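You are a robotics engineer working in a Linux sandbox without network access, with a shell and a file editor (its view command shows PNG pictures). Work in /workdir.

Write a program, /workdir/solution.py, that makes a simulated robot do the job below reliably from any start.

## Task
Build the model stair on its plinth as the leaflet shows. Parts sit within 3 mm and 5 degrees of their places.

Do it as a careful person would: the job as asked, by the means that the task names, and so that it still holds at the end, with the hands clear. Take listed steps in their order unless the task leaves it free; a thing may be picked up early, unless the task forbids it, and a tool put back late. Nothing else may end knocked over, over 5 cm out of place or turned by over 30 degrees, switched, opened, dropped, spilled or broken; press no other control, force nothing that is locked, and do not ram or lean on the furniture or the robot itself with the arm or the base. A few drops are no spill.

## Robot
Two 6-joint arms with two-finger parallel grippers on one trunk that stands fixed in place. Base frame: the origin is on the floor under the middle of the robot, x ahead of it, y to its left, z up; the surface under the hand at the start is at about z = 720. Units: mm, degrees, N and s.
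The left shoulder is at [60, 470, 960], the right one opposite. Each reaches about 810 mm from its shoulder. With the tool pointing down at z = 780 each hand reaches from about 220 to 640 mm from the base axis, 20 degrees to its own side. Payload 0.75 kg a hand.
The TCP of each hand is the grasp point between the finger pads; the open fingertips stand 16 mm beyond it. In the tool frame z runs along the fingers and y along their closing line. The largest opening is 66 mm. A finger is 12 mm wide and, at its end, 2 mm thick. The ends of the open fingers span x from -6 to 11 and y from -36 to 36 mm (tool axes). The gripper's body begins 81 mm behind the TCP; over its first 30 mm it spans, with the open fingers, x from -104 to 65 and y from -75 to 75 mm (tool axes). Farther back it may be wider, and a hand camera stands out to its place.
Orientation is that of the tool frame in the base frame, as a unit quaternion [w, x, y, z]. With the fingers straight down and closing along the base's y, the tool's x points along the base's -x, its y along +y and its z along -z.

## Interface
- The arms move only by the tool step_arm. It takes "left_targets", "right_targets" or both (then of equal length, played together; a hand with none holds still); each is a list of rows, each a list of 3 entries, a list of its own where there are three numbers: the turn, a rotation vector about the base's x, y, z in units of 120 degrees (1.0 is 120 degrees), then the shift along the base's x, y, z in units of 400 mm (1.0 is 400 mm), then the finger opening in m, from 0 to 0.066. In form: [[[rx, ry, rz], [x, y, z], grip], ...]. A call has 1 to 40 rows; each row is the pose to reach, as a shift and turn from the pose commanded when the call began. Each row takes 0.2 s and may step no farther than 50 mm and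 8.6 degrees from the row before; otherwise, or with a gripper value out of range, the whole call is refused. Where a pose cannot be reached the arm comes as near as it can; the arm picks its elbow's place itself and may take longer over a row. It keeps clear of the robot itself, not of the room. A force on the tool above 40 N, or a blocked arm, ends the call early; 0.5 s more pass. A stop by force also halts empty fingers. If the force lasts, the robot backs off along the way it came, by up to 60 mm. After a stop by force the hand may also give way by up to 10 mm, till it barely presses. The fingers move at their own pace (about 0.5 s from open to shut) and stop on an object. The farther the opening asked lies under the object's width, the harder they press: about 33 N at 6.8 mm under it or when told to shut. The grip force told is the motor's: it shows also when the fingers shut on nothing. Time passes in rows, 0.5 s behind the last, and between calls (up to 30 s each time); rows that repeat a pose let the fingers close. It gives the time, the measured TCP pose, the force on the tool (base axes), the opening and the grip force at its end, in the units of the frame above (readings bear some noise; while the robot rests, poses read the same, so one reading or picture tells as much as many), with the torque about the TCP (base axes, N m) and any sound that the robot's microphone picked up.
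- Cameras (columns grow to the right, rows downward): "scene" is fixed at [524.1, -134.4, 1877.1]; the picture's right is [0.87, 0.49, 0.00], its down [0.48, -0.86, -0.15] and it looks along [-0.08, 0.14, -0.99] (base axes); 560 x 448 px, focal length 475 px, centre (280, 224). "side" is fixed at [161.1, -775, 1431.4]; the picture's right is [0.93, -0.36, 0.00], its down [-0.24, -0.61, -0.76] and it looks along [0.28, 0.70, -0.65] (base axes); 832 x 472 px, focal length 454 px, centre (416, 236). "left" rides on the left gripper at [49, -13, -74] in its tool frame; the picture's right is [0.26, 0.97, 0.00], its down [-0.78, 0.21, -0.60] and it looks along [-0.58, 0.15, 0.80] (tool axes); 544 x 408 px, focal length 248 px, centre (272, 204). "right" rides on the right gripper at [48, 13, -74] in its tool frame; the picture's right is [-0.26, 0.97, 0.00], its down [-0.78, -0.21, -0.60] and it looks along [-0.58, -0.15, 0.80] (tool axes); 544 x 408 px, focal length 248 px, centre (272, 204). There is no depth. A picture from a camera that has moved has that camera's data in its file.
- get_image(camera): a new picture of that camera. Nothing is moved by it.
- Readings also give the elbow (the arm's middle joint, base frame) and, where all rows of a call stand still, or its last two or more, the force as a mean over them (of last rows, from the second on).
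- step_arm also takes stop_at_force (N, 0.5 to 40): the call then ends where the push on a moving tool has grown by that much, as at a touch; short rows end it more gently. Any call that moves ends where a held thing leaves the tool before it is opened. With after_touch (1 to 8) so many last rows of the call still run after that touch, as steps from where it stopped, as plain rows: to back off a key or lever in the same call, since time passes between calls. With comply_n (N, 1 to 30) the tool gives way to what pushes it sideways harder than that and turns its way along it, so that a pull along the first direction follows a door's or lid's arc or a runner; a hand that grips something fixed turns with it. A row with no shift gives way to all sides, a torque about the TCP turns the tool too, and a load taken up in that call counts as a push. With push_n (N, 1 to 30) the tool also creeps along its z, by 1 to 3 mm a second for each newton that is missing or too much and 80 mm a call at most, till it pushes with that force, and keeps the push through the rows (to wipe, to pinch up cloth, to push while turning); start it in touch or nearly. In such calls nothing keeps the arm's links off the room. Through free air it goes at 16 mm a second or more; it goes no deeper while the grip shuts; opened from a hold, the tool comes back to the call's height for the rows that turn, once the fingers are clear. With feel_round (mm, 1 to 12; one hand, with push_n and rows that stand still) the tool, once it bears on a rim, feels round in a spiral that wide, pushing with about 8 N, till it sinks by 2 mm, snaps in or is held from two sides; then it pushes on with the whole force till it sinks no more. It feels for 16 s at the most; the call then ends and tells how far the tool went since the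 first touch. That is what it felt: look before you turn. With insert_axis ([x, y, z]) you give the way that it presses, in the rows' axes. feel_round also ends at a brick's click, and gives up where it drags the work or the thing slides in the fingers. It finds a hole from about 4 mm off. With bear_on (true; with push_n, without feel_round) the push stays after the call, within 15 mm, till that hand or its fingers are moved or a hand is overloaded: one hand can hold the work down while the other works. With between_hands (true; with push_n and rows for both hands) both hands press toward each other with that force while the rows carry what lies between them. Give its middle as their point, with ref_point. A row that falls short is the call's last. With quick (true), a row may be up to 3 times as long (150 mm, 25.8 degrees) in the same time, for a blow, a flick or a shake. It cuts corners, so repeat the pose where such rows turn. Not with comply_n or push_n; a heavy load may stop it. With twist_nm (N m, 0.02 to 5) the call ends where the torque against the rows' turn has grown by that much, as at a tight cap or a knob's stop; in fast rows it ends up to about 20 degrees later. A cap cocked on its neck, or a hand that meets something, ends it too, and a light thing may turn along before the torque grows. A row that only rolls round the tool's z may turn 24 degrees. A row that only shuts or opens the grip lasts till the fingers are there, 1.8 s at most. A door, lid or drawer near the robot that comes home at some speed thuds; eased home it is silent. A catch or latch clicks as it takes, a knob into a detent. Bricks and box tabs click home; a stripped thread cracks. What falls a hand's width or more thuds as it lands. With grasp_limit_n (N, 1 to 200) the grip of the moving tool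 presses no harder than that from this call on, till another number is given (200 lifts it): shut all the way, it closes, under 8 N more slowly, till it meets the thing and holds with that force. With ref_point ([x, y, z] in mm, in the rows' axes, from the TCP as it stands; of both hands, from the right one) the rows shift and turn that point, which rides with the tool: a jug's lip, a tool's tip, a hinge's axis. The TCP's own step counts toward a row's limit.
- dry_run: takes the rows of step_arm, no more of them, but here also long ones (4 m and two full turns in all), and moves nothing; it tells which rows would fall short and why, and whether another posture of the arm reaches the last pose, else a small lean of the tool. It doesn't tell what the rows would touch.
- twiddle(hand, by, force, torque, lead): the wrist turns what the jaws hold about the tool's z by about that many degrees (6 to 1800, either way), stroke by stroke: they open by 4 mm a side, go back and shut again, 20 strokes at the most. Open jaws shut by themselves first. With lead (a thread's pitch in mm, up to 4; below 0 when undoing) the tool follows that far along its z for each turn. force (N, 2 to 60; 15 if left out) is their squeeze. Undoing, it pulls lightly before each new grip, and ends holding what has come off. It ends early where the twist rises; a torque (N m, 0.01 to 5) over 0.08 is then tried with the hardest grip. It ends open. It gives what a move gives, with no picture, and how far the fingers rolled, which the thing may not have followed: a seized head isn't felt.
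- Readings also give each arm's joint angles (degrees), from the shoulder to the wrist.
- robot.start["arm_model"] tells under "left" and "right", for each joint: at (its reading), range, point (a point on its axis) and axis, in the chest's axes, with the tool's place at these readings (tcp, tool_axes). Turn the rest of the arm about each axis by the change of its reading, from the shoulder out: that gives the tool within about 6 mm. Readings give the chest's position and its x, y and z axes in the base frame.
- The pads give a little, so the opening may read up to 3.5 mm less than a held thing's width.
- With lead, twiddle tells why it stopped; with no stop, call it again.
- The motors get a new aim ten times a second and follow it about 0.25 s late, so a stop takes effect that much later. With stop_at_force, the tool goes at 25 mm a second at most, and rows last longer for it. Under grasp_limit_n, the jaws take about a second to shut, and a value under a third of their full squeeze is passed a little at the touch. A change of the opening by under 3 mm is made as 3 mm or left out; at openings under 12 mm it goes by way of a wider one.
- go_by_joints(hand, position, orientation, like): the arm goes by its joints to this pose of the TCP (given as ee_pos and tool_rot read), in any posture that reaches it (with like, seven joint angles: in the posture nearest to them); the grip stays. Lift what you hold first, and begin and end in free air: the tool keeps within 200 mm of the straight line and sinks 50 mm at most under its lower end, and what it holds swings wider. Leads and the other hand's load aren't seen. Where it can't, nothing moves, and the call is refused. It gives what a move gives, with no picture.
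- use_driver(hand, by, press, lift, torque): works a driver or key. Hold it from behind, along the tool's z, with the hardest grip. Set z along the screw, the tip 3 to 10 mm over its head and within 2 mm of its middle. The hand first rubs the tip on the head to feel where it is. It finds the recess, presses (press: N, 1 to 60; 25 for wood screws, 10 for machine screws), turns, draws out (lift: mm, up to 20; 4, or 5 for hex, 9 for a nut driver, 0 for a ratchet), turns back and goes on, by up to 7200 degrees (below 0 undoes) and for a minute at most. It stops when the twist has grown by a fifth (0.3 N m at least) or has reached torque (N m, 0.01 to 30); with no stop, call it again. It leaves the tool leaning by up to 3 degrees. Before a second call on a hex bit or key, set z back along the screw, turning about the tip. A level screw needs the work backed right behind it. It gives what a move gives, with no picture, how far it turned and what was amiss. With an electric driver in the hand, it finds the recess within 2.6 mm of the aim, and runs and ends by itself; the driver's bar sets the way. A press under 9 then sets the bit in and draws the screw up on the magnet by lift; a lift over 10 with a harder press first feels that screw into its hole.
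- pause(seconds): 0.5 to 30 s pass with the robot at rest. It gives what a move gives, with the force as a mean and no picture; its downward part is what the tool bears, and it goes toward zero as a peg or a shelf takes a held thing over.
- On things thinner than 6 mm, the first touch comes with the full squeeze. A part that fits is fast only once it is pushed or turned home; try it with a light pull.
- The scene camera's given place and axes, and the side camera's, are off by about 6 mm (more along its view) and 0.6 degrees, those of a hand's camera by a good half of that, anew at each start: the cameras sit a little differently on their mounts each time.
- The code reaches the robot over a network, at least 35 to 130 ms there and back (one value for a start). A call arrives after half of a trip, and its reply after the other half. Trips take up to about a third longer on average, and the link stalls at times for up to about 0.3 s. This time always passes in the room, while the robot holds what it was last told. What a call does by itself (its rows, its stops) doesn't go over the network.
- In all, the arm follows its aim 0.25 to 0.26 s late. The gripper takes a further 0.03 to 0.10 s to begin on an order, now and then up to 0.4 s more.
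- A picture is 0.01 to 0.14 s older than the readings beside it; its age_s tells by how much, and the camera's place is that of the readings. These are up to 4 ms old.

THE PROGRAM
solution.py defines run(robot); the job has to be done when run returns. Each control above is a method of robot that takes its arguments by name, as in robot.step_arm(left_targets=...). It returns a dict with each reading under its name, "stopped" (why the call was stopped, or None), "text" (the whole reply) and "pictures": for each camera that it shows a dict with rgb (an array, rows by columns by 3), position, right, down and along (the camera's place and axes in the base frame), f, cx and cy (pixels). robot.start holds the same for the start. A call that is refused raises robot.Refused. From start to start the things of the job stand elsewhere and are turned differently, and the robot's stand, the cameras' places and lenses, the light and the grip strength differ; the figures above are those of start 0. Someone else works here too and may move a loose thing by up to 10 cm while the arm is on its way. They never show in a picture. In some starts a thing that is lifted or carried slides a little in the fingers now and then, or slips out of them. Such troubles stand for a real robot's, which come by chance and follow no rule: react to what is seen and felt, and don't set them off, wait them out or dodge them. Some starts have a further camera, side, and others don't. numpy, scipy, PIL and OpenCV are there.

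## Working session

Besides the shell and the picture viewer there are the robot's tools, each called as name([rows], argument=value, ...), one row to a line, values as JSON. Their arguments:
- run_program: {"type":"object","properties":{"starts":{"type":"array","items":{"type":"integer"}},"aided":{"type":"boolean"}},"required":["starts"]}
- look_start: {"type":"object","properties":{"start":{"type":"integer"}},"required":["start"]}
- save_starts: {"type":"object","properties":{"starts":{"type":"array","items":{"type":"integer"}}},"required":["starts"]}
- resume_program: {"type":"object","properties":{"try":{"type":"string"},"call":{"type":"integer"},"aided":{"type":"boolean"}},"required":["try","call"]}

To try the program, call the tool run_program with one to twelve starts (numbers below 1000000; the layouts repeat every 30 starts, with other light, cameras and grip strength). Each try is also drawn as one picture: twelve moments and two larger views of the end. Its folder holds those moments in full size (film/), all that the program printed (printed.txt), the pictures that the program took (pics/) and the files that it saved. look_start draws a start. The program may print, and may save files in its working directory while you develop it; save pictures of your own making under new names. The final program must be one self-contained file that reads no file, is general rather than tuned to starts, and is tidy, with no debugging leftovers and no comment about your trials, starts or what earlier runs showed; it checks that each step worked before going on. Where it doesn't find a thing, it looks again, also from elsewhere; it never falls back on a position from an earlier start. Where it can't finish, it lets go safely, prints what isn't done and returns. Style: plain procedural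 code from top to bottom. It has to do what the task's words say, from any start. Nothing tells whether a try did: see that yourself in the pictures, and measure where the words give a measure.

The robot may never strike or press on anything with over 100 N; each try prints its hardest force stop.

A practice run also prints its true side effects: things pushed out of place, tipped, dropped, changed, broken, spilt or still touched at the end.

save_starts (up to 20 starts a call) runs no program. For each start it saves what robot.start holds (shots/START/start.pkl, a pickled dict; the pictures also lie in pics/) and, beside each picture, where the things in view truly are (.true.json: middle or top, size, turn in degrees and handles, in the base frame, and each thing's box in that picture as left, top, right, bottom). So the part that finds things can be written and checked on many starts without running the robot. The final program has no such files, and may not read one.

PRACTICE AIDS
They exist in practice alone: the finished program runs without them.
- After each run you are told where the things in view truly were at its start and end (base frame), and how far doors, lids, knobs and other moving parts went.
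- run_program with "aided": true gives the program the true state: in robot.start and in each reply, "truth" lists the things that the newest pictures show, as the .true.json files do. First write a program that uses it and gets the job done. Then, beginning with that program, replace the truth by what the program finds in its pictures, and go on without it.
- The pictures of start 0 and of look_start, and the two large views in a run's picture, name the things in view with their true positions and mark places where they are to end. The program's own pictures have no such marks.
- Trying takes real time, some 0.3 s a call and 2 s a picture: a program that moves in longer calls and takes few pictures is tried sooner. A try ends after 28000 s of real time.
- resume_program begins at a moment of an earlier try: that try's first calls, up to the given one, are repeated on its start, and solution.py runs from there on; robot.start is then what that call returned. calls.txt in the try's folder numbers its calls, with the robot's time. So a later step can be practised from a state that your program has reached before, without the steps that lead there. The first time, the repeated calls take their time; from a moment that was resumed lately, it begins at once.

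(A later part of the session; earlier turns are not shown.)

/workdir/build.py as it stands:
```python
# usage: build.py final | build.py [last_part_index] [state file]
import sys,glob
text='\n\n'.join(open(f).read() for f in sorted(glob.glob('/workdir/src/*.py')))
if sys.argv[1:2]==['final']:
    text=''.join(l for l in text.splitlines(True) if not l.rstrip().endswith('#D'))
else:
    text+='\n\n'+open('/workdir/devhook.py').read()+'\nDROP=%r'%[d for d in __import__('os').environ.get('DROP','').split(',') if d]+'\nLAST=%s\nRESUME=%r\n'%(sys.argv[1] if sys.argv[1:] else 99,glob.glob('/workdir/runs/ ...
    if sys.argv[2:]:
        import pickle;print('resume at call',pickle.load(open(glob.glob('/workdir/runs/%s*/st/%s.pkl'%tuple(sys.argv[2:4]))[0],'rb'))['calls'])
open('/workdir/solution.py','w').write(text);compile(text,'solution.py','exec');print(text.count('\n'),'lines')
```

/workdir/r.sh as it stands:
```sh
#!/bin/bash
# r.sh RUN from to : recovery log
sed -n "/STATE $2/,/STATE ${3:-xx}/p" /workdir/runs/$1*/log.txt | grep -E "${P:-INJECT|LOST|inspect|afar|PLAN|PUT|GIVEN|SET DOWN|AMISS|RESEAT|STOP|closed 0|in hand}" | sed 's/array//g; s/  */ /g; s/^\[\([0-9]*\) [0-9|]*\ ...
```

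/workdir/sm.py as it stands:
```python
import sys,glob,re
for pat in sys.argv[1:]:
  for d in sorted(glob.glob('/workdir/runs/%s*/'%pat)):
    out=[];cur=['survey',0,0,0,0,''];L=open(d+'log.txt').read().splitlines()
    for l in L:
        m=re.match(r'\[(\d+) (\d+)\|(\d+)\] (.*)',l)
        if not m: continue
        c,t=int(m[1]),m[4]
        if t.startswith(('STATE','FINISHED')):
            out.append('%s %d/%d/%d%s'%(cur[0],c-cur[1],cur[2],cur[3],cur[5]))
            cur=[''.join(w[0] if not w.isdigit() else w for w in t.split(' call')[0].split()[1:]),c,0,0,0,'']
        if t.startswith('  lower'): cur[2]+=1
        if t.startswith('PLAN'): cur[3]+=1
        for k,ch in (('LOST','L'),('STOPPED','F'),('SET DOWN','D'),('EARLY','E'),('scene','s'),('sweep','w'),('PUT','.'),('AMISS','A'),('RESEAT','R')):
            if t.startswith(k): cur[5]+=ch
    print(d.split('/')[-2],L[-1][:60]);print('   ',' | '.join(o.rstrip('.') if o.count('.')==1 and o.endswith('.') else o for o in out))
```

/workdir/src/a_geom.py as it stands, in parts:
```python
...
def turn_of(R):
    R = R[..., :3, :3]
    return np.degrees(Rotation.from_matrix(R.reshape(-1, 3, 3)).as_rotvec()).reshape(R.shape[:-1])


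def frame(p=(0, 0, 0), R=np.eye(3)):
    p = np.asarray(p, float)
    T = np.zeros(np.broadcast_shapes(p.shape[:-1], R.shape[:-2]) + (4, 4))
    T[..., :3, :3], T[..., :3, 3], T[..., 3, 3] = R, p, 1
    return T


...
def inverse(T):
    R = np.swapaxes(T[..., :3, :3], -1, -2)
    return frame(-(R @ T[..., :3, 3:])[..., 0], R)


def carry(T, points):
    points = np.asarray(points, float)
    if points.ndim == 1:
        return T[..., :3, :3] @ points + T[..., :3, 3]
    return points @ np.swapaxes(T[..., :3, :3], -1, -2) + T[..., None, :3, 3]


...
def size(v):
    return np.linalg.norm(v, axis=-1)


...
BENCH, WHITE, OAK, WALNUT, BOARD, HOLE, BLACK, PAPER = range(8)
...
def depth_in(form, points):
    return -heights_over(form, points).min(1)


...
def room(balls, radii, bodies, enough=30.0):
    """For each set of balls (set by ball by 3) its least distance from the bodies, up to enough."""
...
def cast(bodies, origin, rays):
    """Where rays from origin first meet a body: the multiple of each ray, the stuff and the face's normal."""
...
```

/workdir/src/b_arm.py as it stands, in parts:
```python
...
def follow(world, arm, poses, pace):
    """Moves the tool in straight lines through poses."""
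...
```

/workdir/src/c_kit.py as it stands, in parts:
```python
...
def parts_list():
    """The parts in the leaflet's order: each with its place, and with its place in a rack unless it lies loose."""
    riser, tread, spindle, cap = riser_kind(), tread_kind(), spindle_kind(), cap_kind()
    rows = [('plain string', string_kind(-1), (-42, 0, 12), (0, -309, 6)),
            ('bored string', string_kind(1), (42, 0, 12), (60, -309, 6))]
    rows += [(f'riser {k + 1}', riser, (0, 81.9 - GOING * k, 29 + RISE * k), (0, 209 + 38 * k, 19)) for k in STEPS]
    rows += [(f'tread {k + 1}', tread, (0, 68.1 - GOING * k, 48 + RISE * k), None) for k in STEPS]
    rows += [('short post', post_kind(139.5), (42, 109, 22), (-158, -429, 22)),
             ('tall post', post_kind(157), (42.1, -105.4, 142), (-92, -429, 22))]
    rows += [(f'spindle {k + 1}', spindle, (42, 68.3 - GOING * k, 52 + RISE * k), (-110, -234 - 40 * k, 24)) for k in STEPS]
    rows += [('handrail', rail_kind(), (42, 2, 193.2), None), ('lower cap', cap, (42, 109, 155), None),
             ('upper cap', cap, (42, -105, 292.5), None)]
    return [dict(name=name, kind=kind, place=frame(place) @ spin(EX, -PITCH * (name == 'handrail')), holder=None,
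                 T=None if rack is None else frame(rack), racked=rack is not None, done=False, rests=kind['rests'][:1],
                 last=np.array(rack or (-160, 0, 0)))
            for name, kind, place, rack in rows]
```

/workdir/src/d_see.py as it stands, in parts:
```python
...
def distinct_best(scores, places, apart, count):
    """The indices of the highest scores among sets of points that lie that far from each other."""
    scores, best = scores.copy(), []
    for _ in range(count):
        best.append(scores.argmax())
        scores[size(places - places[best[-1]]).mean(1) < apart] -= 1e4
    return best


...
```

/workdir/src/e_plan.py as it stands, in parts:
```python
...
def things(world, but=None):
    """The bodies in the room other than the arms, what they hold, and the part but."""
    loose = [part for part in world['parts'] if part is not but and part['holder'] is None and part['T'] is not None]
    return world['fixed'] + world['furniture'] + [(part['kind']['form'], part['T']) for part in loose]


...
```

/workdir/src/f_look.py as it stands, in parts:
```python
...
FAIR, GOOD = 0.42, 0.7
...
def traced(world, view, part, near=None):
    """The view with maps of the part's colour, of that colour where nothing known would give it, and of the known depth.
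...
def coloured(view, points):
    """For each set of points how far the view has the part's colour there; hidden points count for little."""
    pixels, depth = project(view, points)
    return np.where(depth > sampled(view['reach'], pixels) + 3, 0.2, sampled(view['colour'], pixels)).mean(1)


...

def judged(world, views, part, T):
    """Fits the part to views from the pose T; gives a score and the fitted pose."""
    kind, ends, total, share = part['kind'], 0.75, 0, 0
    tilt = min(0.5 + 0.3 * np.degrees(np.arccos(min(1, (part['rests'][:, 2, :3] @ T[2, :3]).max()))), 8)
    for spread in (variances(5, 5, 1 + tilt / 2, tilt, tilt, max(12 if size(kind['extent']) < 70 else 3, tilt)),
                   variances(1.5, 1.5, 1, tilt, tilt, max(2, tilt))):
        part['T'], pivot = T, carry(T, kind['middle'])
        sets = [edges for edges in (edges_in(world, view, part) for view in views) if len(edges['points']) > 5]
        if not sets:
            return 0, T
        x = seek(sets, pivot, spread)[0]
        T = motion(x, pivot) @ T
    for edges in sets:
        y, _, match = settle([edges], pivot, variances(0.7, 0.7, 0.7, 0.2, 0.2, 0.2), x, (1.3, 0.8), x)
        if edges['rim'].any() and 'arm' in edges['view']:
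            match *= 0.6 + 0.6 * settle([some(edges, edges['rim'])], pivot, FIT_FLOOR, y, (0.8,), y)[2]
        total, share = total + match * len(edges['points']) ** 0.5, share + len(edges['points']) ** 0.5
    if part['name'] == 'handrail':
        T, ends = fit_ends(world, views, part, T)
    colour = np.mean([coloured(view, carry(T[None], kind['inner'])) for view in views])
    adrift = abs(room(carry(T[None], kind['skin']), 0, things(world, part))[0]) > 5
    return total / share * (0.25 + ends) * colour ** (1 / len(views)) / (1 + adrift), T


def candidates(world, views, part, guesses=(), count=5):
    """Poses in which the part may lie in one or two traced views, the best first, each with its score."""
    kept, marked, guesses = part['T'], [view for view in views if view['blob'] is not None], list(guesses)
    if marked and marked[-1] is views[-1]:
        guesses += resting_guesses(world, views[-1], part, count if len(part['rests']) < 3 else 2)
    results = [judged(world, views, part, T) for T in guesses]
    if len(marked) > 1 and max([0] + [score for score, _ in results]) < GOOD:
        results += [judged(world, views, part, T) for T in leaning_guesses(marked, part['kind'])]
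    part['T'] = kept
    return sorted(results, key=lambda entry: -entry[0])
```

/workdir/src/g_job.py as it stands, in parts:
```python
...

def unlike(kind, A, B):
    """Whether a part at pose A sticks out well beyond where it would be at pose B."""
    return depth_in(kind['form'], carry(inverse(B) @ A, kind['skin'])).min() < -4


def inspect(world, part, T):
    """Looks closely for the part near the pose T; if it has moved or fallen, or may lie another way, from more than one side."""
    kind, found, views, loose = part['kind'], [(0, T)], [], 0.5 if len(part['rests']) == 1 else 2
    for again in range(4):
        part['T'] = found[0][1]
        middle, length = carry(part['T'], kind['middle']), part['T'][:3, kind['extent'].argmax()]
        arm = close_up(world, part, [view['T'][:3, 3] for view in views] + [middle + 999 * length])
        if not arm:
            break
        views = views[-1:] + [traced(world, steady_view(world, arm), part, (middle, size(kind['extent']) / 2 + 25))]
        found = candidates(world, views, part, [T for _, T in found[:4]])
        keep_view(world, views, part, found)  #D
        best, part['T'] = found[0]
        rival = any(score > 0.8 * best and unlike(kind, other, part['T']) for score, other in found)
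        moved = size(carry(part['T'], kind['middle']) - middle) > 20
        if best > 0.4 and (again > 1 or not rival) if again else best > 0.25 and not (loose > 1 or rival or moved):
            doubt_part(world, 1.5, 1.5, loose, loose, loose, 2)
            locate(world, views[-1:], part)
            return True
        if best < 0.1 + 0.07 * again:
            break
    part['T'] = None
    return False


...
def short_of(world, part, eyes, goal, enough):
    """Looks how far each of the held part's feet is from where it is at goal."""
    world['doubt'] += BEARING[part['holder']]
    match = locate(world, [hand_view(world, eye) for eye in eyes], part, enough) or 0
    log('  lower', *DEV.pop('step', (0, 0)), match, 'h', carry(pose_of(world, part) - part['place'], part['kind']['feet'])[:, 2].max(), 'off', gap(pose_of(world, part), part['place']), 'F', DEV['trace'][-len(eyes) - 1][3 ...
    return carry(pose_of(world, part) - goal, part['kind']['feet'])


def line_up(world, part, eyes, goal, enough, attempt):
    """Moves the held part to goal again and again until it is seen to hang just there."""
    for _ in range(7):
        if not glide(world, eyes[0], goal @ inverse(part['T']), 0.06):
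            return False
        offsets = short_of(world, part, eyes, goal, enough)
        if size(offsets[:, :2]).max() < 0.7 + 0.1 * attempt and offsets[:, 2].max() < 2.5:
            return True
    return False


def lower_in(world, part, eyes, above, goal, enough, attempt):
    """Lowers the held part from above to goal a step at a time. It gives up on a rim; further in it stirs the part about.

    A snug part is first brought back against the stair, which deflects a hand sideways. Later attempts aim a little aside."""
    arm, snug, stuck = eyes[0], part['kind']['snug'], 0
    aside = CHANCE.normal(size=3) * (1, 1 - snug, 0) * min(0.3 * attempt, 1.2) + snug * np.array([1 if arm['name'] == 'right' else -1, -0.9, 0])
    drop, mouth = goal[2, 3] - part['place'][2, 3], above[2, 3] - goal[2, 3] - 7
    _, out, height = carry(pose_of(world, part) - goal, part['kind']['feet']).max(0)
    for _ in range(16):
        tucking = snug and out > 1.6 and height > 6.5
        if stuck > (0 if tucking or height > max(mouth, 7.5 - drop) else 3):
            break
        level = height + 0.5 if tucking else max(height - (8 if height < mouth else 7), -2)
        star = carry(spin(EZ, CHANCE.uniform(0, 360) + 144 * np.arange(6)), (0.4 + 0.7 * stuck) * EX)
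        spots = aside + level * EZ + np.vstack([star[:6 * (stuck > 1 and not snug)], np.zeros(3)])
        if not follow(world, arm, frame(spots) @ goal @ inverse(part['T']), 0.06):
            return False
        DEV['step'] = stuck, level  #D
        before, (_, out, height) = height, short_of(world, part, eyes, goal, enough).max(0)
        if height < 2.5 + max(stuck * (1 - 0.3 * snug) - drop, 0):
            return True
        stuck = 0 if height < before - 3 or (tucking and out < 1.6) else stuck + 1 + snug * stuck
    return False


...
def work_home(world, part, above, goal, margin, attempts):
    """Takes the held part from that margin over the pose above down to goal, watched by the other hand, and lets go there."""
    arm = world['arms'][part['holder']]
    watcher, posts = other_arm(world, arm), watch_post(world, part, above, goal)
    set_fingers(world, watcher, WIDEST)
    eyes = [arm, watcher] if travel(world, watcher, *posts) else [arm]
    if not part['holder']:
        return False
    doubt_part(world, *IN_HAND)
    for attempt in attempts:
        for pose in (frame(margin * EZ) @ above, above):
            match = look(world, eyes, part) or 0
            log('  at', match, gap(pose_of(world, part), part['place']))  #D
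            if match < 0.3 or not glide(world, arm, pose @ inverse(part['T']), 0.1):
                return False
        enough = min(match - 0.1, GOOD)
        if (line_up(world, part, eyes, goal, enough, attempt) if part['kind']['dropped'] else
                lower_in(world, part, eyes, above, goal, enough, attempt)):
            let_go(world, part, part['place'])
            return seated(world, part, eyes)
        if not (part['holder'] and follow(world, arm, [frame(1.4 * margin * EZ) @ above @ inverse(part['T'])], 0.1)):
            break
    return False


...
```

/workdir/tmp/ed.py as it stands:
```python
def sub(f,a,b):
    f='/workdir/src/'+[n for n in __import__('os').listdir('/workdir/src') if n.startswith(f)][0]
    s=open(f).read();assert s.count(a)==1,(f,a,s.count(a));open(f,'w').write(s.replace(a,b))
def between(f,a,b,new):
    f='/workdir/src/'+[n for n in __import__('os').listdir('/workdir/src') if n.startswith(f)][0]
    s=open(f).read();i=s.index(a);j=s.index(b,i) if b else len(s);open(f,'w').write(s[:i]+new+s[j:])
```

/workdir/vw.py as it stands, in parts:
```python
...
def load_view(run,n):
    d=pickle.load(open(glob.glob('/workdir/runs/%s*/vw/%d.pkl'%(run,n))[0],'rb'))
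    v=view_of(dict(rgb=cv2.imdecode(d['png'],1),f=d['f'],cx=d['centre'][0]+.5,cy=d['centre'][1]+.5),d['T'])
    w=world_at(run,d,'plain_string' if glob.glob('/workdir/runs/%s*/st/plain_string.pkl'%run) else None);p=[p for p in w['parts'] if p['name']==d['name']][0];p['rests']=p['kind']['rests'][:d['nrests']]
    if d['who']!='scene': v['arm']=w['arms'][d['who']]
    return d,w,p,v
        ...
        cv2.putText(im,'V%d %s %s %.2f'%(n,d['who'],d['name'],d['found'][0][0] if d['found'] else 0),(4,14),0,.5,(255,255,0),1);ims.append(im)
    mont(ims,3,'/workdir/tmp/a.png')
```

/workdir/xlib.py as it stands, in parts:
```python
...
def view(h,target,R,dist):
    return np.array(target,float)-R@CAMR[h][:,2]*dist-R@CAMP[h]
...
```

```bash
cd /workdir; cat > tmp/e.py <<'EOF'
import sys; sys.path.insert(0,'/workdir/tmp')
from ed import *
sub('d',"scores, best = scores.copy(), []","scores, best = np.array(scores, float), []")
between('g','def line_up','def lower_in','''def line_up(world, part, eyes, above, goal, enough, attempt):
    """Moves the held part to goal again and again, at times afresh from above, until it is seen to hang just there."""
    aside = np.zeros(3)
    for step in range(8):
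        poses = [above] * (step % 3 == 2) + [frame(aside) @ goal]
        if not follow(world, eyes[0], poses @ inverse(part['T']), 0.06):
            return False
        offsets = short_of(world, part, eyes, goal, enough)
        if size(offsets[:, :2]).max() < 0.75 + 0.1 * attempt and offsets[:, 2].max() < 2.5:
            return True
        aside = np.clip(aside - 0.3 * offsets.mean(0), -1, 1)
    return False


''')
sub('g','''        enough = min(match - 0.1, GOOD)
        if (line_up(world, part, eyes, goal, enough, attempt) if part['kind']['dropped'] else
                lower_in(world, part, eyes, above, goal, enough, attempt)):
''','''        bring_down = line_up if part['kind']['dropped'] else lower_in
        if bring_down(world, part, eyes, above, goal, min(match - 0.1, GOOD), attempt):
''')
EOF
python3 tmp/e.py; cat vw.py; cat tmp/t_c.py; python3 sm.py 038; ./r.sh 038_start21 "riser 2" "tread 1"
```

```text
# vw.py RUN n... : saved search views with the best candidate; -m shows the colour maps
import sys;sys.path.insert(0,'/workdir')
from dev import *
def load_view(run,n):
    d=pickle.load(open(glob.glob('/workdir/runs/%s*/vw/%d.pkl'%(run,n))[0],'rb'))
    v=view_of(dict(rgb=cv2.imdecode(d['png'],1),f=d['f'],cx=d['centre'][0]+.5,cy=d['centre'][1]+.5),d['T'])
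    w=world_at(run,d,'plain_string' if glob.glob('/workdir/runs/%s*/st/plain_string.pkl'%run) else None);p=[p for p in w['parts'] if p['name']==d['name']][0];p['rests']=p['kind']['rests'][:d['nrests']]
    if d['who']!='scene': v['arm']=w['arms'][d['who']]
    return d,w,p,v
if __name__=='__main__':
    a=sys.argv[1:];maps='-m' in a;zoom='-z' in a;raw='-r' in a;a=[x for x in a if x[0]!='-'];ims=[]
    for n in map(int,a[1:]):
        d,w,p,v=load_view(a[0],n);sets=[];crop=None
        if d['found']:
            p['T']=d['found'][0][1];sets=[] if raw else [edges_in(w,v,p)]
            if zoom: c=project(v,carry(p['T'],p['kind']['middle'])[None])[0][0];x0,y0=np.clip(c-[136,102],0,v['extent']-[272,204]);crop=(x0,y0,x0+272,y0+204)
        if maps: t=traced(w,v,p);v['rgb']=(np.dstack([t['new'],t['colour'],v['tones'][...,0]/400])*255).clip(0,255).astype(np.uint8)
        im=cv2.resize(overlay(v,sets,2 if zoom else 1,crop),(544,408))
        cv2.putText(im,'V%d %s %s %.2f'%(n,d['who'],d['name'],d['found'][0][0] if d['found'] else 0),(4,14),0,.5,(255,255,0),1);ims.append(im)
    mont(ims,3,'/workdir/tmp/a.png')
import sys;sys.path.insert(0,'/workdir')
from dev import *
run,k=sys.argv[1],int(sys.argv[2]);c=np.array(sys.argv[3:6],float);views=[];found=[]
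for n in map(int,sys.argv[6:]):
    d=load_shot(run,n);w=world_at(run,d);p=w['parts'][k];p['rests']=p['kind']['rests']
    v=dict(d['view'],arm=w['arms'][d['who']]);v['T']=inverse(d['M'])@v['T']
    t=time.time();views=views[-1:]+[traced(w,v,p,(c,size(p['kind']['extent'])/2+25))]
    found=candidates(w,views,p,[T for _,T in found[:4]])
    print(n,'%.1fs'%(time.time()-t),len(found));[print('   %.2f'%s,carry(T,p['kind']['middle']).round(1),turn_of(T).round()) for s,T in found[:4]]
if len(views)>1:
    t=time.time()
    for T in leaning_guesses(views,p['kind']):
        s,U=judged(w,views,p,T);print('lean',carry(T,p['kind']['middle']).round(),turn_of(T).round(),'%.2f'%s,carry(U,p['kind']['middle']).round(),turn_of(U).round())
    print(time.time()-t)
038_start21 [1256 3518|2528] afar V152 spindle 1 [0 0 0 0 0] [ 30. 110. 
    survey 26/0/0 | ps 35/3/2 | bs 36/3/2 | r1 45/5/2 | r2 109/5/5LsLFswwwww | r3 44/5/2 | r4 82/0/2Lswwwwwwwwwwswwwwwwwwww | t1 96/3/6Ls | t2 179/4/10Lssw | t3 141/8/6swwwwwLsLFA...A...s. | t1 115/0/7s | t2 16/0/3s | t4 10/0/3s | sp 132/3/9Ds | tp 82/5/4Ls
038_start22 [1020 2170|1416] afar V43 spindle 2 [0 0 0 0 0] [100.  25.  
    survey 25/0/0 | ps 42/3/2 | bs 44/3/2 | r1 42/4/2 | r2 85/3/4Lswww | r3 46/5/2 | r4 95/6/5Ls | t1 90/1/6Ls | t2 74/1/5Ls | t3 126/15/5Ls | t4 73/1/5Ls | sp 85/3/5Ls | tp 93/5/5 | s1 61/3/4Ls
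142 PLAN riser 2 0 0 0.02 left at [0 0 7] dir [0.2 0 -1 ] cl [-0 1 0]
156 in hand 0.78 [0.66 -0.06 -0.36 -0.09 -0.56 -0.12] 5.0
156 PLAN riser 2 0.12 0 0.02 left at [1 0 7] dir [0.2 -0 -1 ] cl [0 1 -0]
157 INJECT 1 13
160 LOST riser 2 0.0 [-0.89 42.76 108.04]
164 afar V1 riser 2 [0.68 0.68 0.67 0.66 0.52 0.05] [0 0 179] [-2 248 27] 
167 inspect V2 riser 2 [0.11 0.11 0.09 0.08 0.08 0.08] [0 -1 180] [-0 248 28] 
169 inspect V3 riser 2 [0.4 0.4 0.4 0.39 0.39 0.39] [135 -0 -0] [-1 239 23] 
171 inspect V4 riser 2 [0.58 0.35 0.32 0.32 0.31 0.31] [47 0 -0] [-1 258 22] 
171 PLAN riser 2 1.12 0 0.43 left at [0 0 7] dir [0.2 0 -1 ] cl [0 -1 0]
184 LOST riser 2 0.0 [-0.04 258.45 32.54]
184 STOPPED left stopped in row 4 (left hand): the held thing left the tool; the commanded pose is now the measured one [-1.1, 0.3, 0.2] 0.0
187 afar V5 riser 2 [0.67 0.66 0.66 0.65 0.52 0.05] [0 0 180] [0 248 27] 
190 inspect V6 riser 2 [0.09 0.06 0.05 0.04 0.04 0.03] [0 127 127] [-8 232 14] 
192 inspect V7 riser 2 [0.07 0.06 0.06 0.05 0.05 0.04] [0 -2 179] [-0 248 29] 
194 afar V8 riser 2 [0.03 0.03 0.03 0.03 0.03 0.01] [73 -63 -64] [-93 360 3] 
196 afar V9 riser 2 [0.09 0.08 0.07 0.05 0.05 0.05] [0 -0 179] [-2 242 27] 
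198 afar V10 riser 2 [0.04 0.03 0.03 0.02 0.02 0 ] [1 127 115] [-80 353 9] 
200 afar V11 riser 2 [0.03 0.03 0.02 0.02 0.02 0.02] [50 96 107] [-165 67 8] 
202 afar V12 riser 2 [0.48 0.48 0.46 0.46 0.27 0.04] [0 -0 -180] [1 247 27] 
204 inspect V13 riser 2 [0.06 0.02 0.01 0.01 0.01 0.01] [-0 -0 180] [-2 240 26] 
206 inspect V14 riser 2 [0.3 0.29 0.22 0.22 0.21 0.19] [90 -1 -0] [0 257 13] 
208 inspect V15 riser 2 [0.45 0.45 0.42 0.39 0.31 0.31] [-0 44 174] [-1 246 31] 
210 inspect V16 riser 2 [0.54 0.37 0.35 0.31 0.31 0.31] [-0 41 175] [-0 241 19] 
210 PLAN riser 2 2.12 0 0.36 left at [0 0 7] dir [0.2 0 -1 ] cl [-0 -1 -0]
221 in hand 0.86 [-0.6 0.16 2.59 0.18 0.22 0.17] 5.0
221 PLAN riser 2 2.25 0 0.02 left at [0 0 10] dir [0.2 -0 -1 ] cl [0 -1 0]
249 PUT riser 2 0.94 [-0.18 -0.29 -0.07 0.96 -0.01 -0.01]
251 PLAN riser 3 0 0 0.02 left at [0 0 7] dir [0.2 0 -1 ] cl [-0 1 0]
265 in hand 0.77 [1.81 -0.04 0.58 -0.41 -0.42 -0.34] 5.0
265 PLAN riser 3 0.12 0 0.02 left at [2 0 8] dir [0.2 -0 -1 ] cl [0 1 -0]
293 PUT riser 3 0.88 [0.13 0.08 -0.34 -0.53 -0.11 -0.23]
295 PLAN riser 4 0 0 0.02 left at [0 0 7] dir [0.2 0 -1 ] cl [-0 1 0]
307 in hand 0.78 [-0.36 -0.06 1.04 0.02 -0.71 0.03] 5.0
307 PLAN riser 4 0.12 0 0.02 left at [-0 0 8] dir [0.2 0 -1 ] cl [-0 1 0]
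308 INJECT 15 16
311 LOST riser 4 0.0 [-0.41 -47.1 167.19]
315 afar V17 riser 4 [0.04 0.04 0.01 0 0 0 ] [0 -0 -91] [-59 -536 15] 
318 afar V18 riser 4 [0 0 0 0 0 0] [40 103 103] [218 -106 3] 
320 afar V19 riser 4 [0.1 0.08 0.08 0.08 0.08 0.07] [87 28 28] [-154 -81 3] 
322 inspect V20 riser 4 [0] [87 28 28] [-153 -83 3] 
324 afar V21 riser 4 [0.07 0.07 0.05 0.04 0.02 0.02] [86 -31 -31] [353 -616 4] 
326 afar V22 riser 4 [0.05 0.04 0.04 0.02 0.01 0.01] [-0 0 91] [-149 -41 15] 
329 afar V23 riser 4 [0.03 0.03 0.03 0.02 0.02 0.01] [24 115 115] [135 -288 3] 
331 afar V24 riser 4 [0.01 0 0 0 0 0 ] [27 113 113] [340 -620 3] 
333 afar V25 riser 4 [0.23 0.22 0.17 0.17 0.16 0.01] [68 71 71] [-180 516 3] 
336 inspect V26 riser 4 [0.01 0 0 0 0 0 ] [19 118 118] [-214 616 3] 
338 afar V27 riser 4 [0.04 0.04 0.03 0.03 0.03 0.03] [8 -16 97] [48 180 25] 
340 afar V28 riser 4 [0.01 0.01 0 0 0 0 ] [64 -6 -7] [-49 346 13] 
342 afar V29 riser 4 [0.01 0.01 0.01 0.01 0.01 0 ] [-0 0 66] [-74 395 15] 
344 afar V30 riser 4 [0.05 0.04 0.02 0.01 0.01 0.01] [0 -0 -88] [-64 -536 15] 
346 afar V31 riser 4 [0.07 0.06 0 0 0 0 ] [89 -15 -15] [163 -561 4] 
348 afar V32 riser 4 [0.02 0.01 0 0 0 0 ] [-2 5 -137] [-143 -18 15] 
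350 afar V33 riser 4 [0.15 0.14 0.01 0.01 0.01 0 ] [90 -4 -4] [165 -560 5] 
353 inspect V34 riser 4 [0] [90 -0 -0] [166 -581 7] 
356 afar V35 riser 4 [0.08 0.07 0.06 0.05 0.05 0.05] [0 0 37] [-162 -62 16] 
359 afar V36 riser 4 [0.13 0.13 0.08 0.07 0.05 0.04] [3 126 126] [16 -567 5] 
361 inspect V37 riser 4 [0] [0 127 127] [17 -584 6] 
363 afar V38 riser 4 [0 0 0 0 0 0] [-0 -0 78] [25 -275 31] 
365 afar V39 riser 4 [0.04 0.03 0.03 0.02 0.02 0.01] [68 71 71] [-166 -72 3] 
368 afar V40 riser 4 [0.01 0.01 0.01 0 0 0 ] [0 0 -103] [242 -593 15] 
370 afar V41 riser 4 [0.01 0.01 0.01 0 0 0 ] [0 0 -91] [316 -586 15] 
372 afar V42 riser 4 [0.17 0.16 0.13 0.12 0.09 0.07] [90 1 1] [-25 -553 5] 
375 inspect V43 riser 4 [0] [90 0 0] [-24 -554 5] 
377 inspect V44 riser 4 [0.05 0.03 0.03 0.02 0.02 0.02] [0 -0 81] [-42 -286 16] 
377 GIVEN UP riser 4
```

```bash
cd /workdir; cat > tmp/e.py <<'EOF'
import sys; sys.path.insert(0,'/workdir/tmp')
from ed import *
sub('c','''                 last=np.array(rack or (-160, 0, 0)))
            for name, kind, place, rack in rows]''','''                 last=np.array(rack or (-160, 0, 0)), racks=[frame(row[3]) for row in rows if row[1] is kind and rack])
            for name, kind, place, rack in rows]''')
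sub('f','''    adrift = abs(room(carry(T[None], kind['skin']), 0, things(world, part))[0]) > 5
    return total / share * (0.25 + ends) * colour ** (1 / len(views)) / (1 + adrift), T
''','''    bodies, housed = things(world, part), not all(unlike(kind, T, home) for home in part['racks'] + [part['place']])
    adrift = abs(room(carry(T[None], kind['skin']), 0, bodies)[0]) > 5 and not housed
    buried = (room(carry(T, kind['inner'])[:, None], 0, bodies, 1) < -0.3).mean() > 0.5
    return total / share * (0.25 + ends) * colour ** (1 / len(views)) / (1 + adrift + 4 * buried), T
''')
sub('f','''    kept, marked, guesses = part['T'], [view for view in views if view['blob'] is not None], list(guesses)
''','''    kept, marked, guesses = part['T'], [view for view in views if view['blob'] is not None], list(guesses)
    if len(part['rests']) > 1:
        guesses += part['racks'] + [part['place']]
''')
between('g','def unlike','def inspect','')
sub('f','def judged','''def unlike(kind, A, B):
    """Whether a part at pose A sticks out well beyond where it would be at pose B."""
    return depth_in(kind['form'], carry(inverse(B) @ A, kind['skin'])).min() < -4


def judged''')
EOF
python3 tmp/e.py; python3 build.py; cat > tmp/t_v.py <<'EOF'
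# t_v.py RUN n n,n ... : candidates on saved search views (comma = chain of views)
import sys;sys.path.insert(0,'/workdir')
from vw import *
run=sys.argv[1]
for chain in sys.argv[2:]:
    views=[];found=[]
    for n in map(int,chain.split(',')):
        d,w,p,v=load_view(run,n);k=p['kind'];t=time.time()
        old=d['found'][0] if d['found'] else None
        near=None if d['who']=='scene' else (carry(old[1],k['middle']),size(k['extent'])/2+25)
        views=views[-1:]+[traced(w,v,p,near)]
        found=candidates(w,views,p,[T for _,T in found[:4]]+[old[1]])
        print('V%d'%n,p['name'],'%.1fs'%(time.time()-t),'was %.2f'%old[0],carry(old[1],k['middle']).round(),turn_of(old[1]).round(),'|',' | '.join('%.2f %s %s c%.2f'%(s,carry(T,k['middle']).round(),turn_of(T).round(),np.mean([coloured(u,carry(T[None],k['inner'])) for u in views])) for s,T in found[:2]))
EOF
OMP_NUM_THREADS=1 python3 tmp/t_v.py 038_start21 1 2,3,4 5 6,7 12 13,14,15,16; python3 vw.py 038_start21 -z -r 2 3 4 6 7 13
```

```text
2046 lines
V1 riser 2 1.7s was 0.68 [ -2. 248.  27.] [  0.   0. 179.] | 0.69 [ -2. 248.  27.] [  0.   0. 179.] c0.85 | 0.68 [ -0. 247.  27.] [  0.   0. 179.] c0.85
V2 riser 2 4.2s was 0.11 [ -0. 248.  28.] [  0.  -1. 180.] | 0.11 [ -0. 248.  27.] [  0.  -2. 180.] c0.20 | 0.11 [ -1. 248.  27.] [ -0.  -1. 180.] c0.20
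V3 riser 2 10.4s was 0.40 [ -1. 239.  23.] [135.  -0.  -0.] | 0.40 [ -0. 256.  24.] [46. -0. -0.] c0.49 | 0.32 [ -1. 247.  18.] [ 0. -0. -0.] c0.17
V4 riser 2 13.4s was 0.58 [ -1. 258.  22.] [47.  0. -0.] | 0.59 [ -1. 258.  22.] [47.  0. -0.] c0.80 | 0.58 [ -1. 258.  22.] [47. -0. -0.] c0.80
V5 riser 2 1.7s was 0.67 [  0. 248.  27.] [  0.   0. 180.] | 0.68 [ -2. 248.  27.] [  0.   0. 180.] c0.86 | 0.68 [  0. 248.  27.] [  0.   0. 180.] c0.87
V6 riser 2 4.6s was 0.09 [ -8. 232.  14.] [  0. 127. 127.] | 0.11 [ 11. 232.  14.] [  0. 127. 127.] c0.18 | 0.10 [  1. 232.  14.] [   0. -127. -127.] c0.18
V7 riser 2 14.9s was 0.07 [ -0. 248.  29.] [  0.  -2. 179.] | 0.34 [ -1. 237.  21.] [-44.   3.  -1.] c0.81 | 0.32 [ -2. 240.  26.] [ 23.  55. 163.] c0.76
V12 riser 2 3.5s was 0.48 [  1. 247.  27.] [   0.   -0. -180.] | 0.49 [ -0. 247.  19.] [0. 0. 0.] c0.52 | 0.48 [  1. 247.  27.] [   0.   -0. -180.] c0.55
V13 riser 2 3.2s was 0.06 [ -2. 240.  26.] [ -0.  -0. 180.] | 0.11 [ -0. 247.  18.] [-0. -0. -0.] c0.14 | 0.05 [ -2. 240.  26.] [ -0.  -0. 180.] c0.10
V14 riser 2 12.5s was 0.30 [  0. 257.  13.] [90. -1. -0.] | 0.43 [ -0. 247.  18.] [-1. -0.  0.] c0.26 | 0.42 [ -0. 247.  18.] [-0. -0.  0.] c0.26
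V15 riser 2 15.5s was 0.45 [ -1. 246.  31.] [ -0.  44. 174.] | 0.46 [ -0. 247.  18.] [179.   0.   0.] c0.30 | 0.45 [ -1. 246.  31.] [152.  -0.   0.] c0.59
V16 riser 2 15.1s was 0.54 [ -0. 241.  19.] [ -0.  41. 175.] | 0.56 [ -0. 241.  19.] [ -0. 175. -43.] c0.59 | 0.36 [ -0. 248.  17.] [-176.    0.    0.] c0.19
```

View /workdir/tmp/a.png

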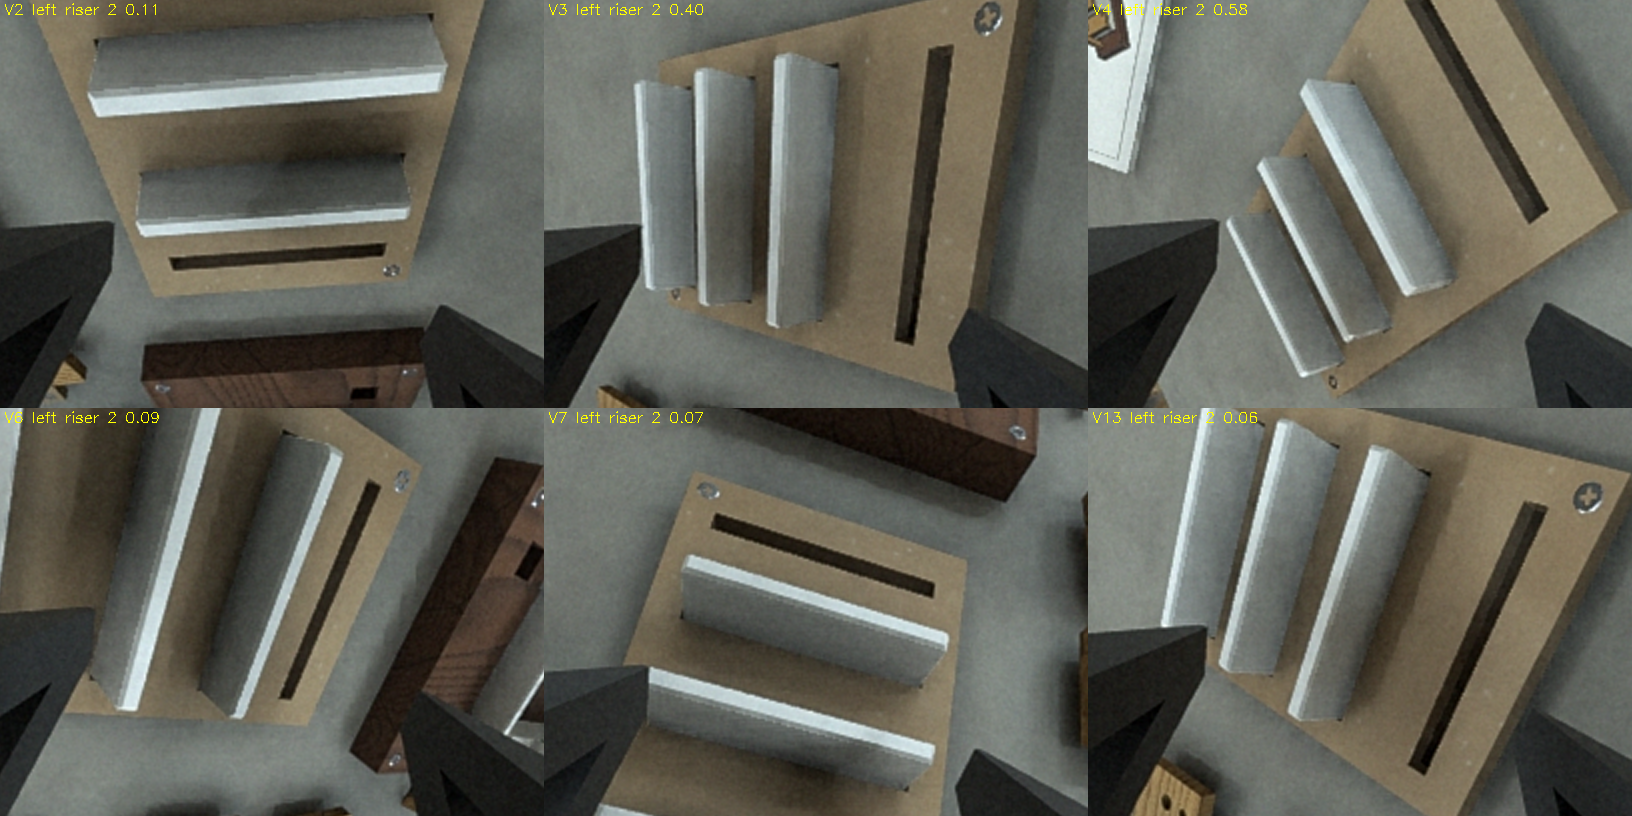

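```bash
cd /workdir; cat > tmp/e.py <<'EOF'
import sys; sys.path.insert(0,'/workdir/tmp')
from ed import *
sub('f','''    colour = np.mean([coloured(view, carry(T[None], kind['inner'])) for view in views])
''','''    colour = np.mean([own_colour(view, kind, T) for view in views])
''')
sub('f','def judged','''def own_colour(view, kind, T):
    """How far a view has a part's colour where it would show at pose T; white tells only on upturned faces."""
    points, eye = carry(T, kind['inner']), view['T'][:3, 3]
    telling = (kind['stuff'] == OAK) + (cast([(kind['form'], T)], eye, points - eye)[2][:, 2] > 0.5) + 0.02
    return np.average(coloured(view, points[:, None]), weights=telling)


def judged''')
sub('f','''        if edges['rim'].any() and 'arm' in edges['view']:
''','''        match *= np.where(edges['sure'], 1, edges['weight'] / 2).sum() / edges['weight'].sum()
        if edges['rim'].any() and 'arm' in edges['view']:
''')
EOF
python3 tmp/e.py; sed -i 's/    telling = (kind/    weights = (kind/; s/weights=telling/weights=weights/' src/f_look.py; python3 build.py; sed -i 's/coloured(u,carry(T\[None\],k\[.inner.\]))/own_colour(u,k,T)/' tmp/t_v.py
OMP_NUM_THREADS=1 python3 tmp/t_v.py 038_start21 1 2,3,4 6,7 12 13,14,15,16 19 25 33 42 &  T='s/x/x/' W=190 P="inspect|afar|LOST|PLAN|AMISS|PUT" ./r.sh 038_start21 "tread 3" "tread 1" | head -50; wait
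```

```text
2054 lines
655 afar V67 tread 3 [0.06 0.05 0.05 0.04 0.03] [-22 42 125] [-3 71 71] TRUE [([5, 30, 84]), ([-162, 323, 18]), ([4, 74, 54]), ([-299, -117, -641])]
657 afar V68 tread 3 [0.13 0.12 0.11 0.08 0.07 0.07] [2 -28 44] [-199 -136 31] TRUE [([5, 30, 84]), ([-162, 323, 18]), ([4, 74, 54]), ([-299, -117, -641])]
660 inspect V69 tread 3 [0.04 0.04 0.03 0.03 0.03 0.02] [-26 -25 82] [-211 -211 19] TRUE [([5, 30, 84]), ([-162, 323, 18]), ([4, 74, 54]), ([-299, -117, -641])]
662 inspect V70 tread 3 [0.03 0.03 0.02 0.02 0.02 0.02] [-24 -17 112] [-194 -194 28] TRUE [([5, 30, 84]), ([-162, 323, 18]), ([4, 74, 54]), ([-299, -117, -641])]
665 afar V71 tread 3 [0.06 0.04 0.04 0.03 0.03 0.03] [23 -10 -94] [-203 -167 23] TRUE [([5, 30, 84]), ([-162, 323, 18]), ([4, 74, 54]), ([-299, -117, -641])]
667 afar V72 tread 3 [0.09 0.07 0.07 0.06 0.06 0.05] [120 91 38] [-210 -183 25] TRUE [([5, 30, 84]), ([-162, 323, 18]), ([4, 74, 54]), ([-299, -117, -641])]
670 afar V73 tread 3 [0.04 0.03 0.03 0.02 0.02 0.02] [47 -30 -44] [-197 -190 23] TRUE [([5, 30, 84]), ([-162, 323, 18]), ([4, 74, 54]), ([-299, -117, -641])]
673 afar V74 tread 3 [0.3 0.3 0.29 0.29 0.15 0.15] [0 0 7] [-166 318 12] TRUE [([5, 30, 84]), ([-162, 323, 18]), ([4, 74, 54]), ([-299, -117, -641])]
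675 inspect V75 tread 3 [0.47 0.47 0.47 0.47 0.37 0.37] [1 0 7] [-166 317 12] TRUE [([5, 30, 84]), ([-162, 323, 18]), ([4, 74, 54]), ([-299, -117, -641])]
677 inspect V76 tread 3 [0.66 0.66 0.66 0.65 0.63 0.63] [-0 0 7] [-166 317 12] TRUE [([5, 30, 84]), ([-162, 323, 18]), ([4, 74, 54]), ([-299, -117, -641])]
677 PLAN tread 3 0 0 11.01 left at [55 1 -0] dir [-0 0 -1] cl [0 1 0] -> right at [-57 1 -0] dir [0.8 0 -0.6] cl [-0 -1 -0]
688 PLAN tread 3 0.12 0 10.06 left at [55 1 -1] dir [-0 -0 -1] cl [0 1 -0] -> right at [-57 1 -0] dir [0.8 0 -0.6] cl [-0 -1 -0]
692 LOST tread 3 0.0 [-179.77 -1.38 109.85]
694 afar V77 tread 3 [0.16 0.09 0.09 0.09 0.06 0.05] [-0 0 -2] [-3 71 56] TRUE [([5, 30, 84]), ([-163, 322, 18]), ([4, 74, 54]), ([-299, -117, -641])]
697 inspect V78 tread 3 [0.07 0.06 0.05 0.04 0.04 0.04] [0 -0 0] [-2 75 54] TRUE [([5, 30, 84]), ([-163, 322, 18]), ([4, 74, 54]), ([-299, -117, -641])]
699 inspect V79 tread 3 [0.17 0.04 0.03 0.03 0.03 0.02] [1 -0 0] [0 69 49] TRUE [([5, 30, 84]), ([-163, 322, 18]), ([4, 74, 54]), ([-299, -117, -641])]
701 inspect V80 tread 3 [0.42 0.08 0.08 0.07 0.05 0.05] [1 0 1] [0 67 48] TRUE [([5, 30, 84]), ([-163, 322, 18]), ([4, 74, 54]), ([-299, -117, -641])]
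701 PLAN tread 3 1.12 0 7.38 left at [-57 1 -0] dir [0.8 0 -0.6] cl [0 1 0]
714 PLAN tread 3 1.25 0 3.24 left at [-56 1 -2] dir [0.9 0 -0.5] cl [0 1 0]
715 LOST tread 3 0.0 [-1.96 -8.07 152.24]
718 AMISS tread 1
718 PUT tread 1 0 [0 0 0 0 0 0]
721 PUT tread 1 0.08 [0 0 0 0 0 0]
723 PUT tread 1 0.07 [0 0 0 0 0 0]
723 AMISS tread 2
723 PUT tread 2 0 [0 0 0 0 0 0]
725 PUT tread 2 0.06 [0 0 0 0 0 0]
727 PUT tread 2 0.17 [0 0 0 0 0 0]
729 afar V81 tread 3 [0.49 0.49 0.49 0.45 0.43 0.41] [-31 22 67] [-5 50 72] TRUE [([68, 60, 62]), ([-163, 322, 18]), ([1, 55, 78]), ([-299, -117, -641])]
731 inspect V82 tread 3 [0.71 0.71 0.71 0.7 0.7 0.52] [-29 20 68] [-5 49 73] TRUE [([68, 60, 62]), ([-163, 322, 18]), ([1, 55, 78]), ([-299, -117, -641])]
733 inspect V83 tread 3 [0.72 0.71 0.71 0.71 0.21 0.15] [-31 20 68] [-4 48 72] TRUE [([68, 60, 62]), ([-163, 322, 18]), ([1, 55, 78]), ([-299, -117, -641])]
733 PLAN tread 3 2.25 0 1.55 left at [23 -0 -3] dir [0.2 0 -1 ] cl [0 1 0]
746 PLAN tread 3 2.38 0 0.76 left at [22 0 -3] dir [0.2 -0 -1 ] cl [-0 1 -0]
791 PUT tread 3 0.69 [-0.4 0.28 0.21 0.36 0.1 -0.09]
V1 riser 2 1.8s was 0.68 [ -2. 248.  27.] [  0.   0. 179.] | 0.74 [  0. 247.  19.] [-0.  0. -0.] c0.89 | 0.74 [ -1. 248.  27.] [-0.  0. -0.] c0.97
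V2 riser 2 4.5s was 0.11 [ -0. 248.  28.] [  0.  -1. 180.] | 0.52 [ -1. 248.  19.] [ 0. -0. -0.] c0.77 | 0.08 [ -0. 237.  17.] [89.  0.  1.] c0.23
V3 riser 2 11.9s was 0.40 [ -1. 239.  23.] [135.  -0.  -0.] | 0.63 [ -1. 247.  18.] [ 0. -0. -0.] c0.77 | 0.63 [ -1. 247.  18.] [ 0. -0. -0.] c0.77
V4 riser 2 15.7s was 0.58 [ -1. 258.  22.] [47.  0. -0.] | 0.67 [ -1. 247.  18.] [-0. -0. -0.] c0.80 | 0.67 [ -1. 247.  18.] [-0. -0. -1.] c0.80
V6 riser 2 5.1s was 0.09 [ -8. 232.  14.] [  0. 127. 127.] | 0.43 [ -0. 247.  18.] [ 0. -0.  0.] c0.63 | 0.19 [  9. 256.  42.] [119.  30.  77.] c0.58
V7 riser 2 15.9s was 0.07 [ -0. 248.  29.] [  0.  -2. 179.] | 0.61 [ -0. 247.  18.] [ 0.  0. -0.] c0.75 | 0.61 [ -0. 247.  18.] [ 1.  0. -0.] c0.75
V12 riser 2 3.6s was 0.48 [  1. 247.  27.] [   0.   -0. -180.] | 0.53 [  1. 247.  27.] [  -0.   -0. -180.] c0.64 | 0.53 [  1. 247.  27.] [   0.   -0. -180.] c0.64
V13 riser 2 3.3s was 0.06 [ -2. 240.  26.] [ -0.  -0. 180.] | 0.59 [ -0. 247.  18.] [-0. -0. -0.] c0.79 | 0.43 [ -2. 240.  26.] [ -0.  -0. 180.] c0.83
V14 riser 2 13.4s was 0.30 [  0. 257.  13.] [90. -1. -0.] | 0.70 [ -0. 247.  18.] [-1. -0.  0.] c0.81 | 0.69 [ -0. 247.  18.] [-0. -0.  0.] c0.81
V15 riser 2 15.1s was 0.45 [ -1. 246.  31.] [ -0.  44. 174.] | 0.70 [ -0. 247.  18.] [-0. -0.  0.] c0.84 | 0.70 [ -0. 248.  18.] [-0. -0.  0.] c0.84
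V16 riser 2 14.0s was 0.54 [ -0. 241.  19.] [ -0.  41. 175.] | 0.67 [ -0. 247.  17.] [-177.    0.   -0.] c0.80 | 0.66 [ -0. 248.  17.] [-176.    0.   -0.] c0.79
V19 riser 4 2.4s was 0.10 [-154.  -81.    3.] [87. 28. 28.] | 0.11 [-151.  -82.    3.] [  32. -109. -109.] c0.63 | 0.09 [-151.  -79.    3.] [87. 29. 29.] c0.64
V25 riser 4 1.5s was 0.23 [-180.  516.    3.] [68. 71. 71.] | 0.24 [-174.  512.    3.] [ 74. -61. -61.] c0.75 | 0.19 [-180.  516.    3.] [68. 71. 71.] c0.77
V33 riser 4 1.6s was 0.15 [ 165. -560.    5.] [90. -4. -4.] | 0.09 [ 166. -561.    5.] [90. -3. -3.] c0.17 | 0.09 [ 159. -557.    5.] [90. -3. -3.] c0.24
V42 riser 4 1.5s was 0.17 [ -25. -553.    5.] [90.  1.  1.] | 0.13 [ -24. -556.    6.] [90.  1.  1.] c0.21 | 0.13 [ -27. -560.    4.] [  13. -121. -121.] c0.24
```

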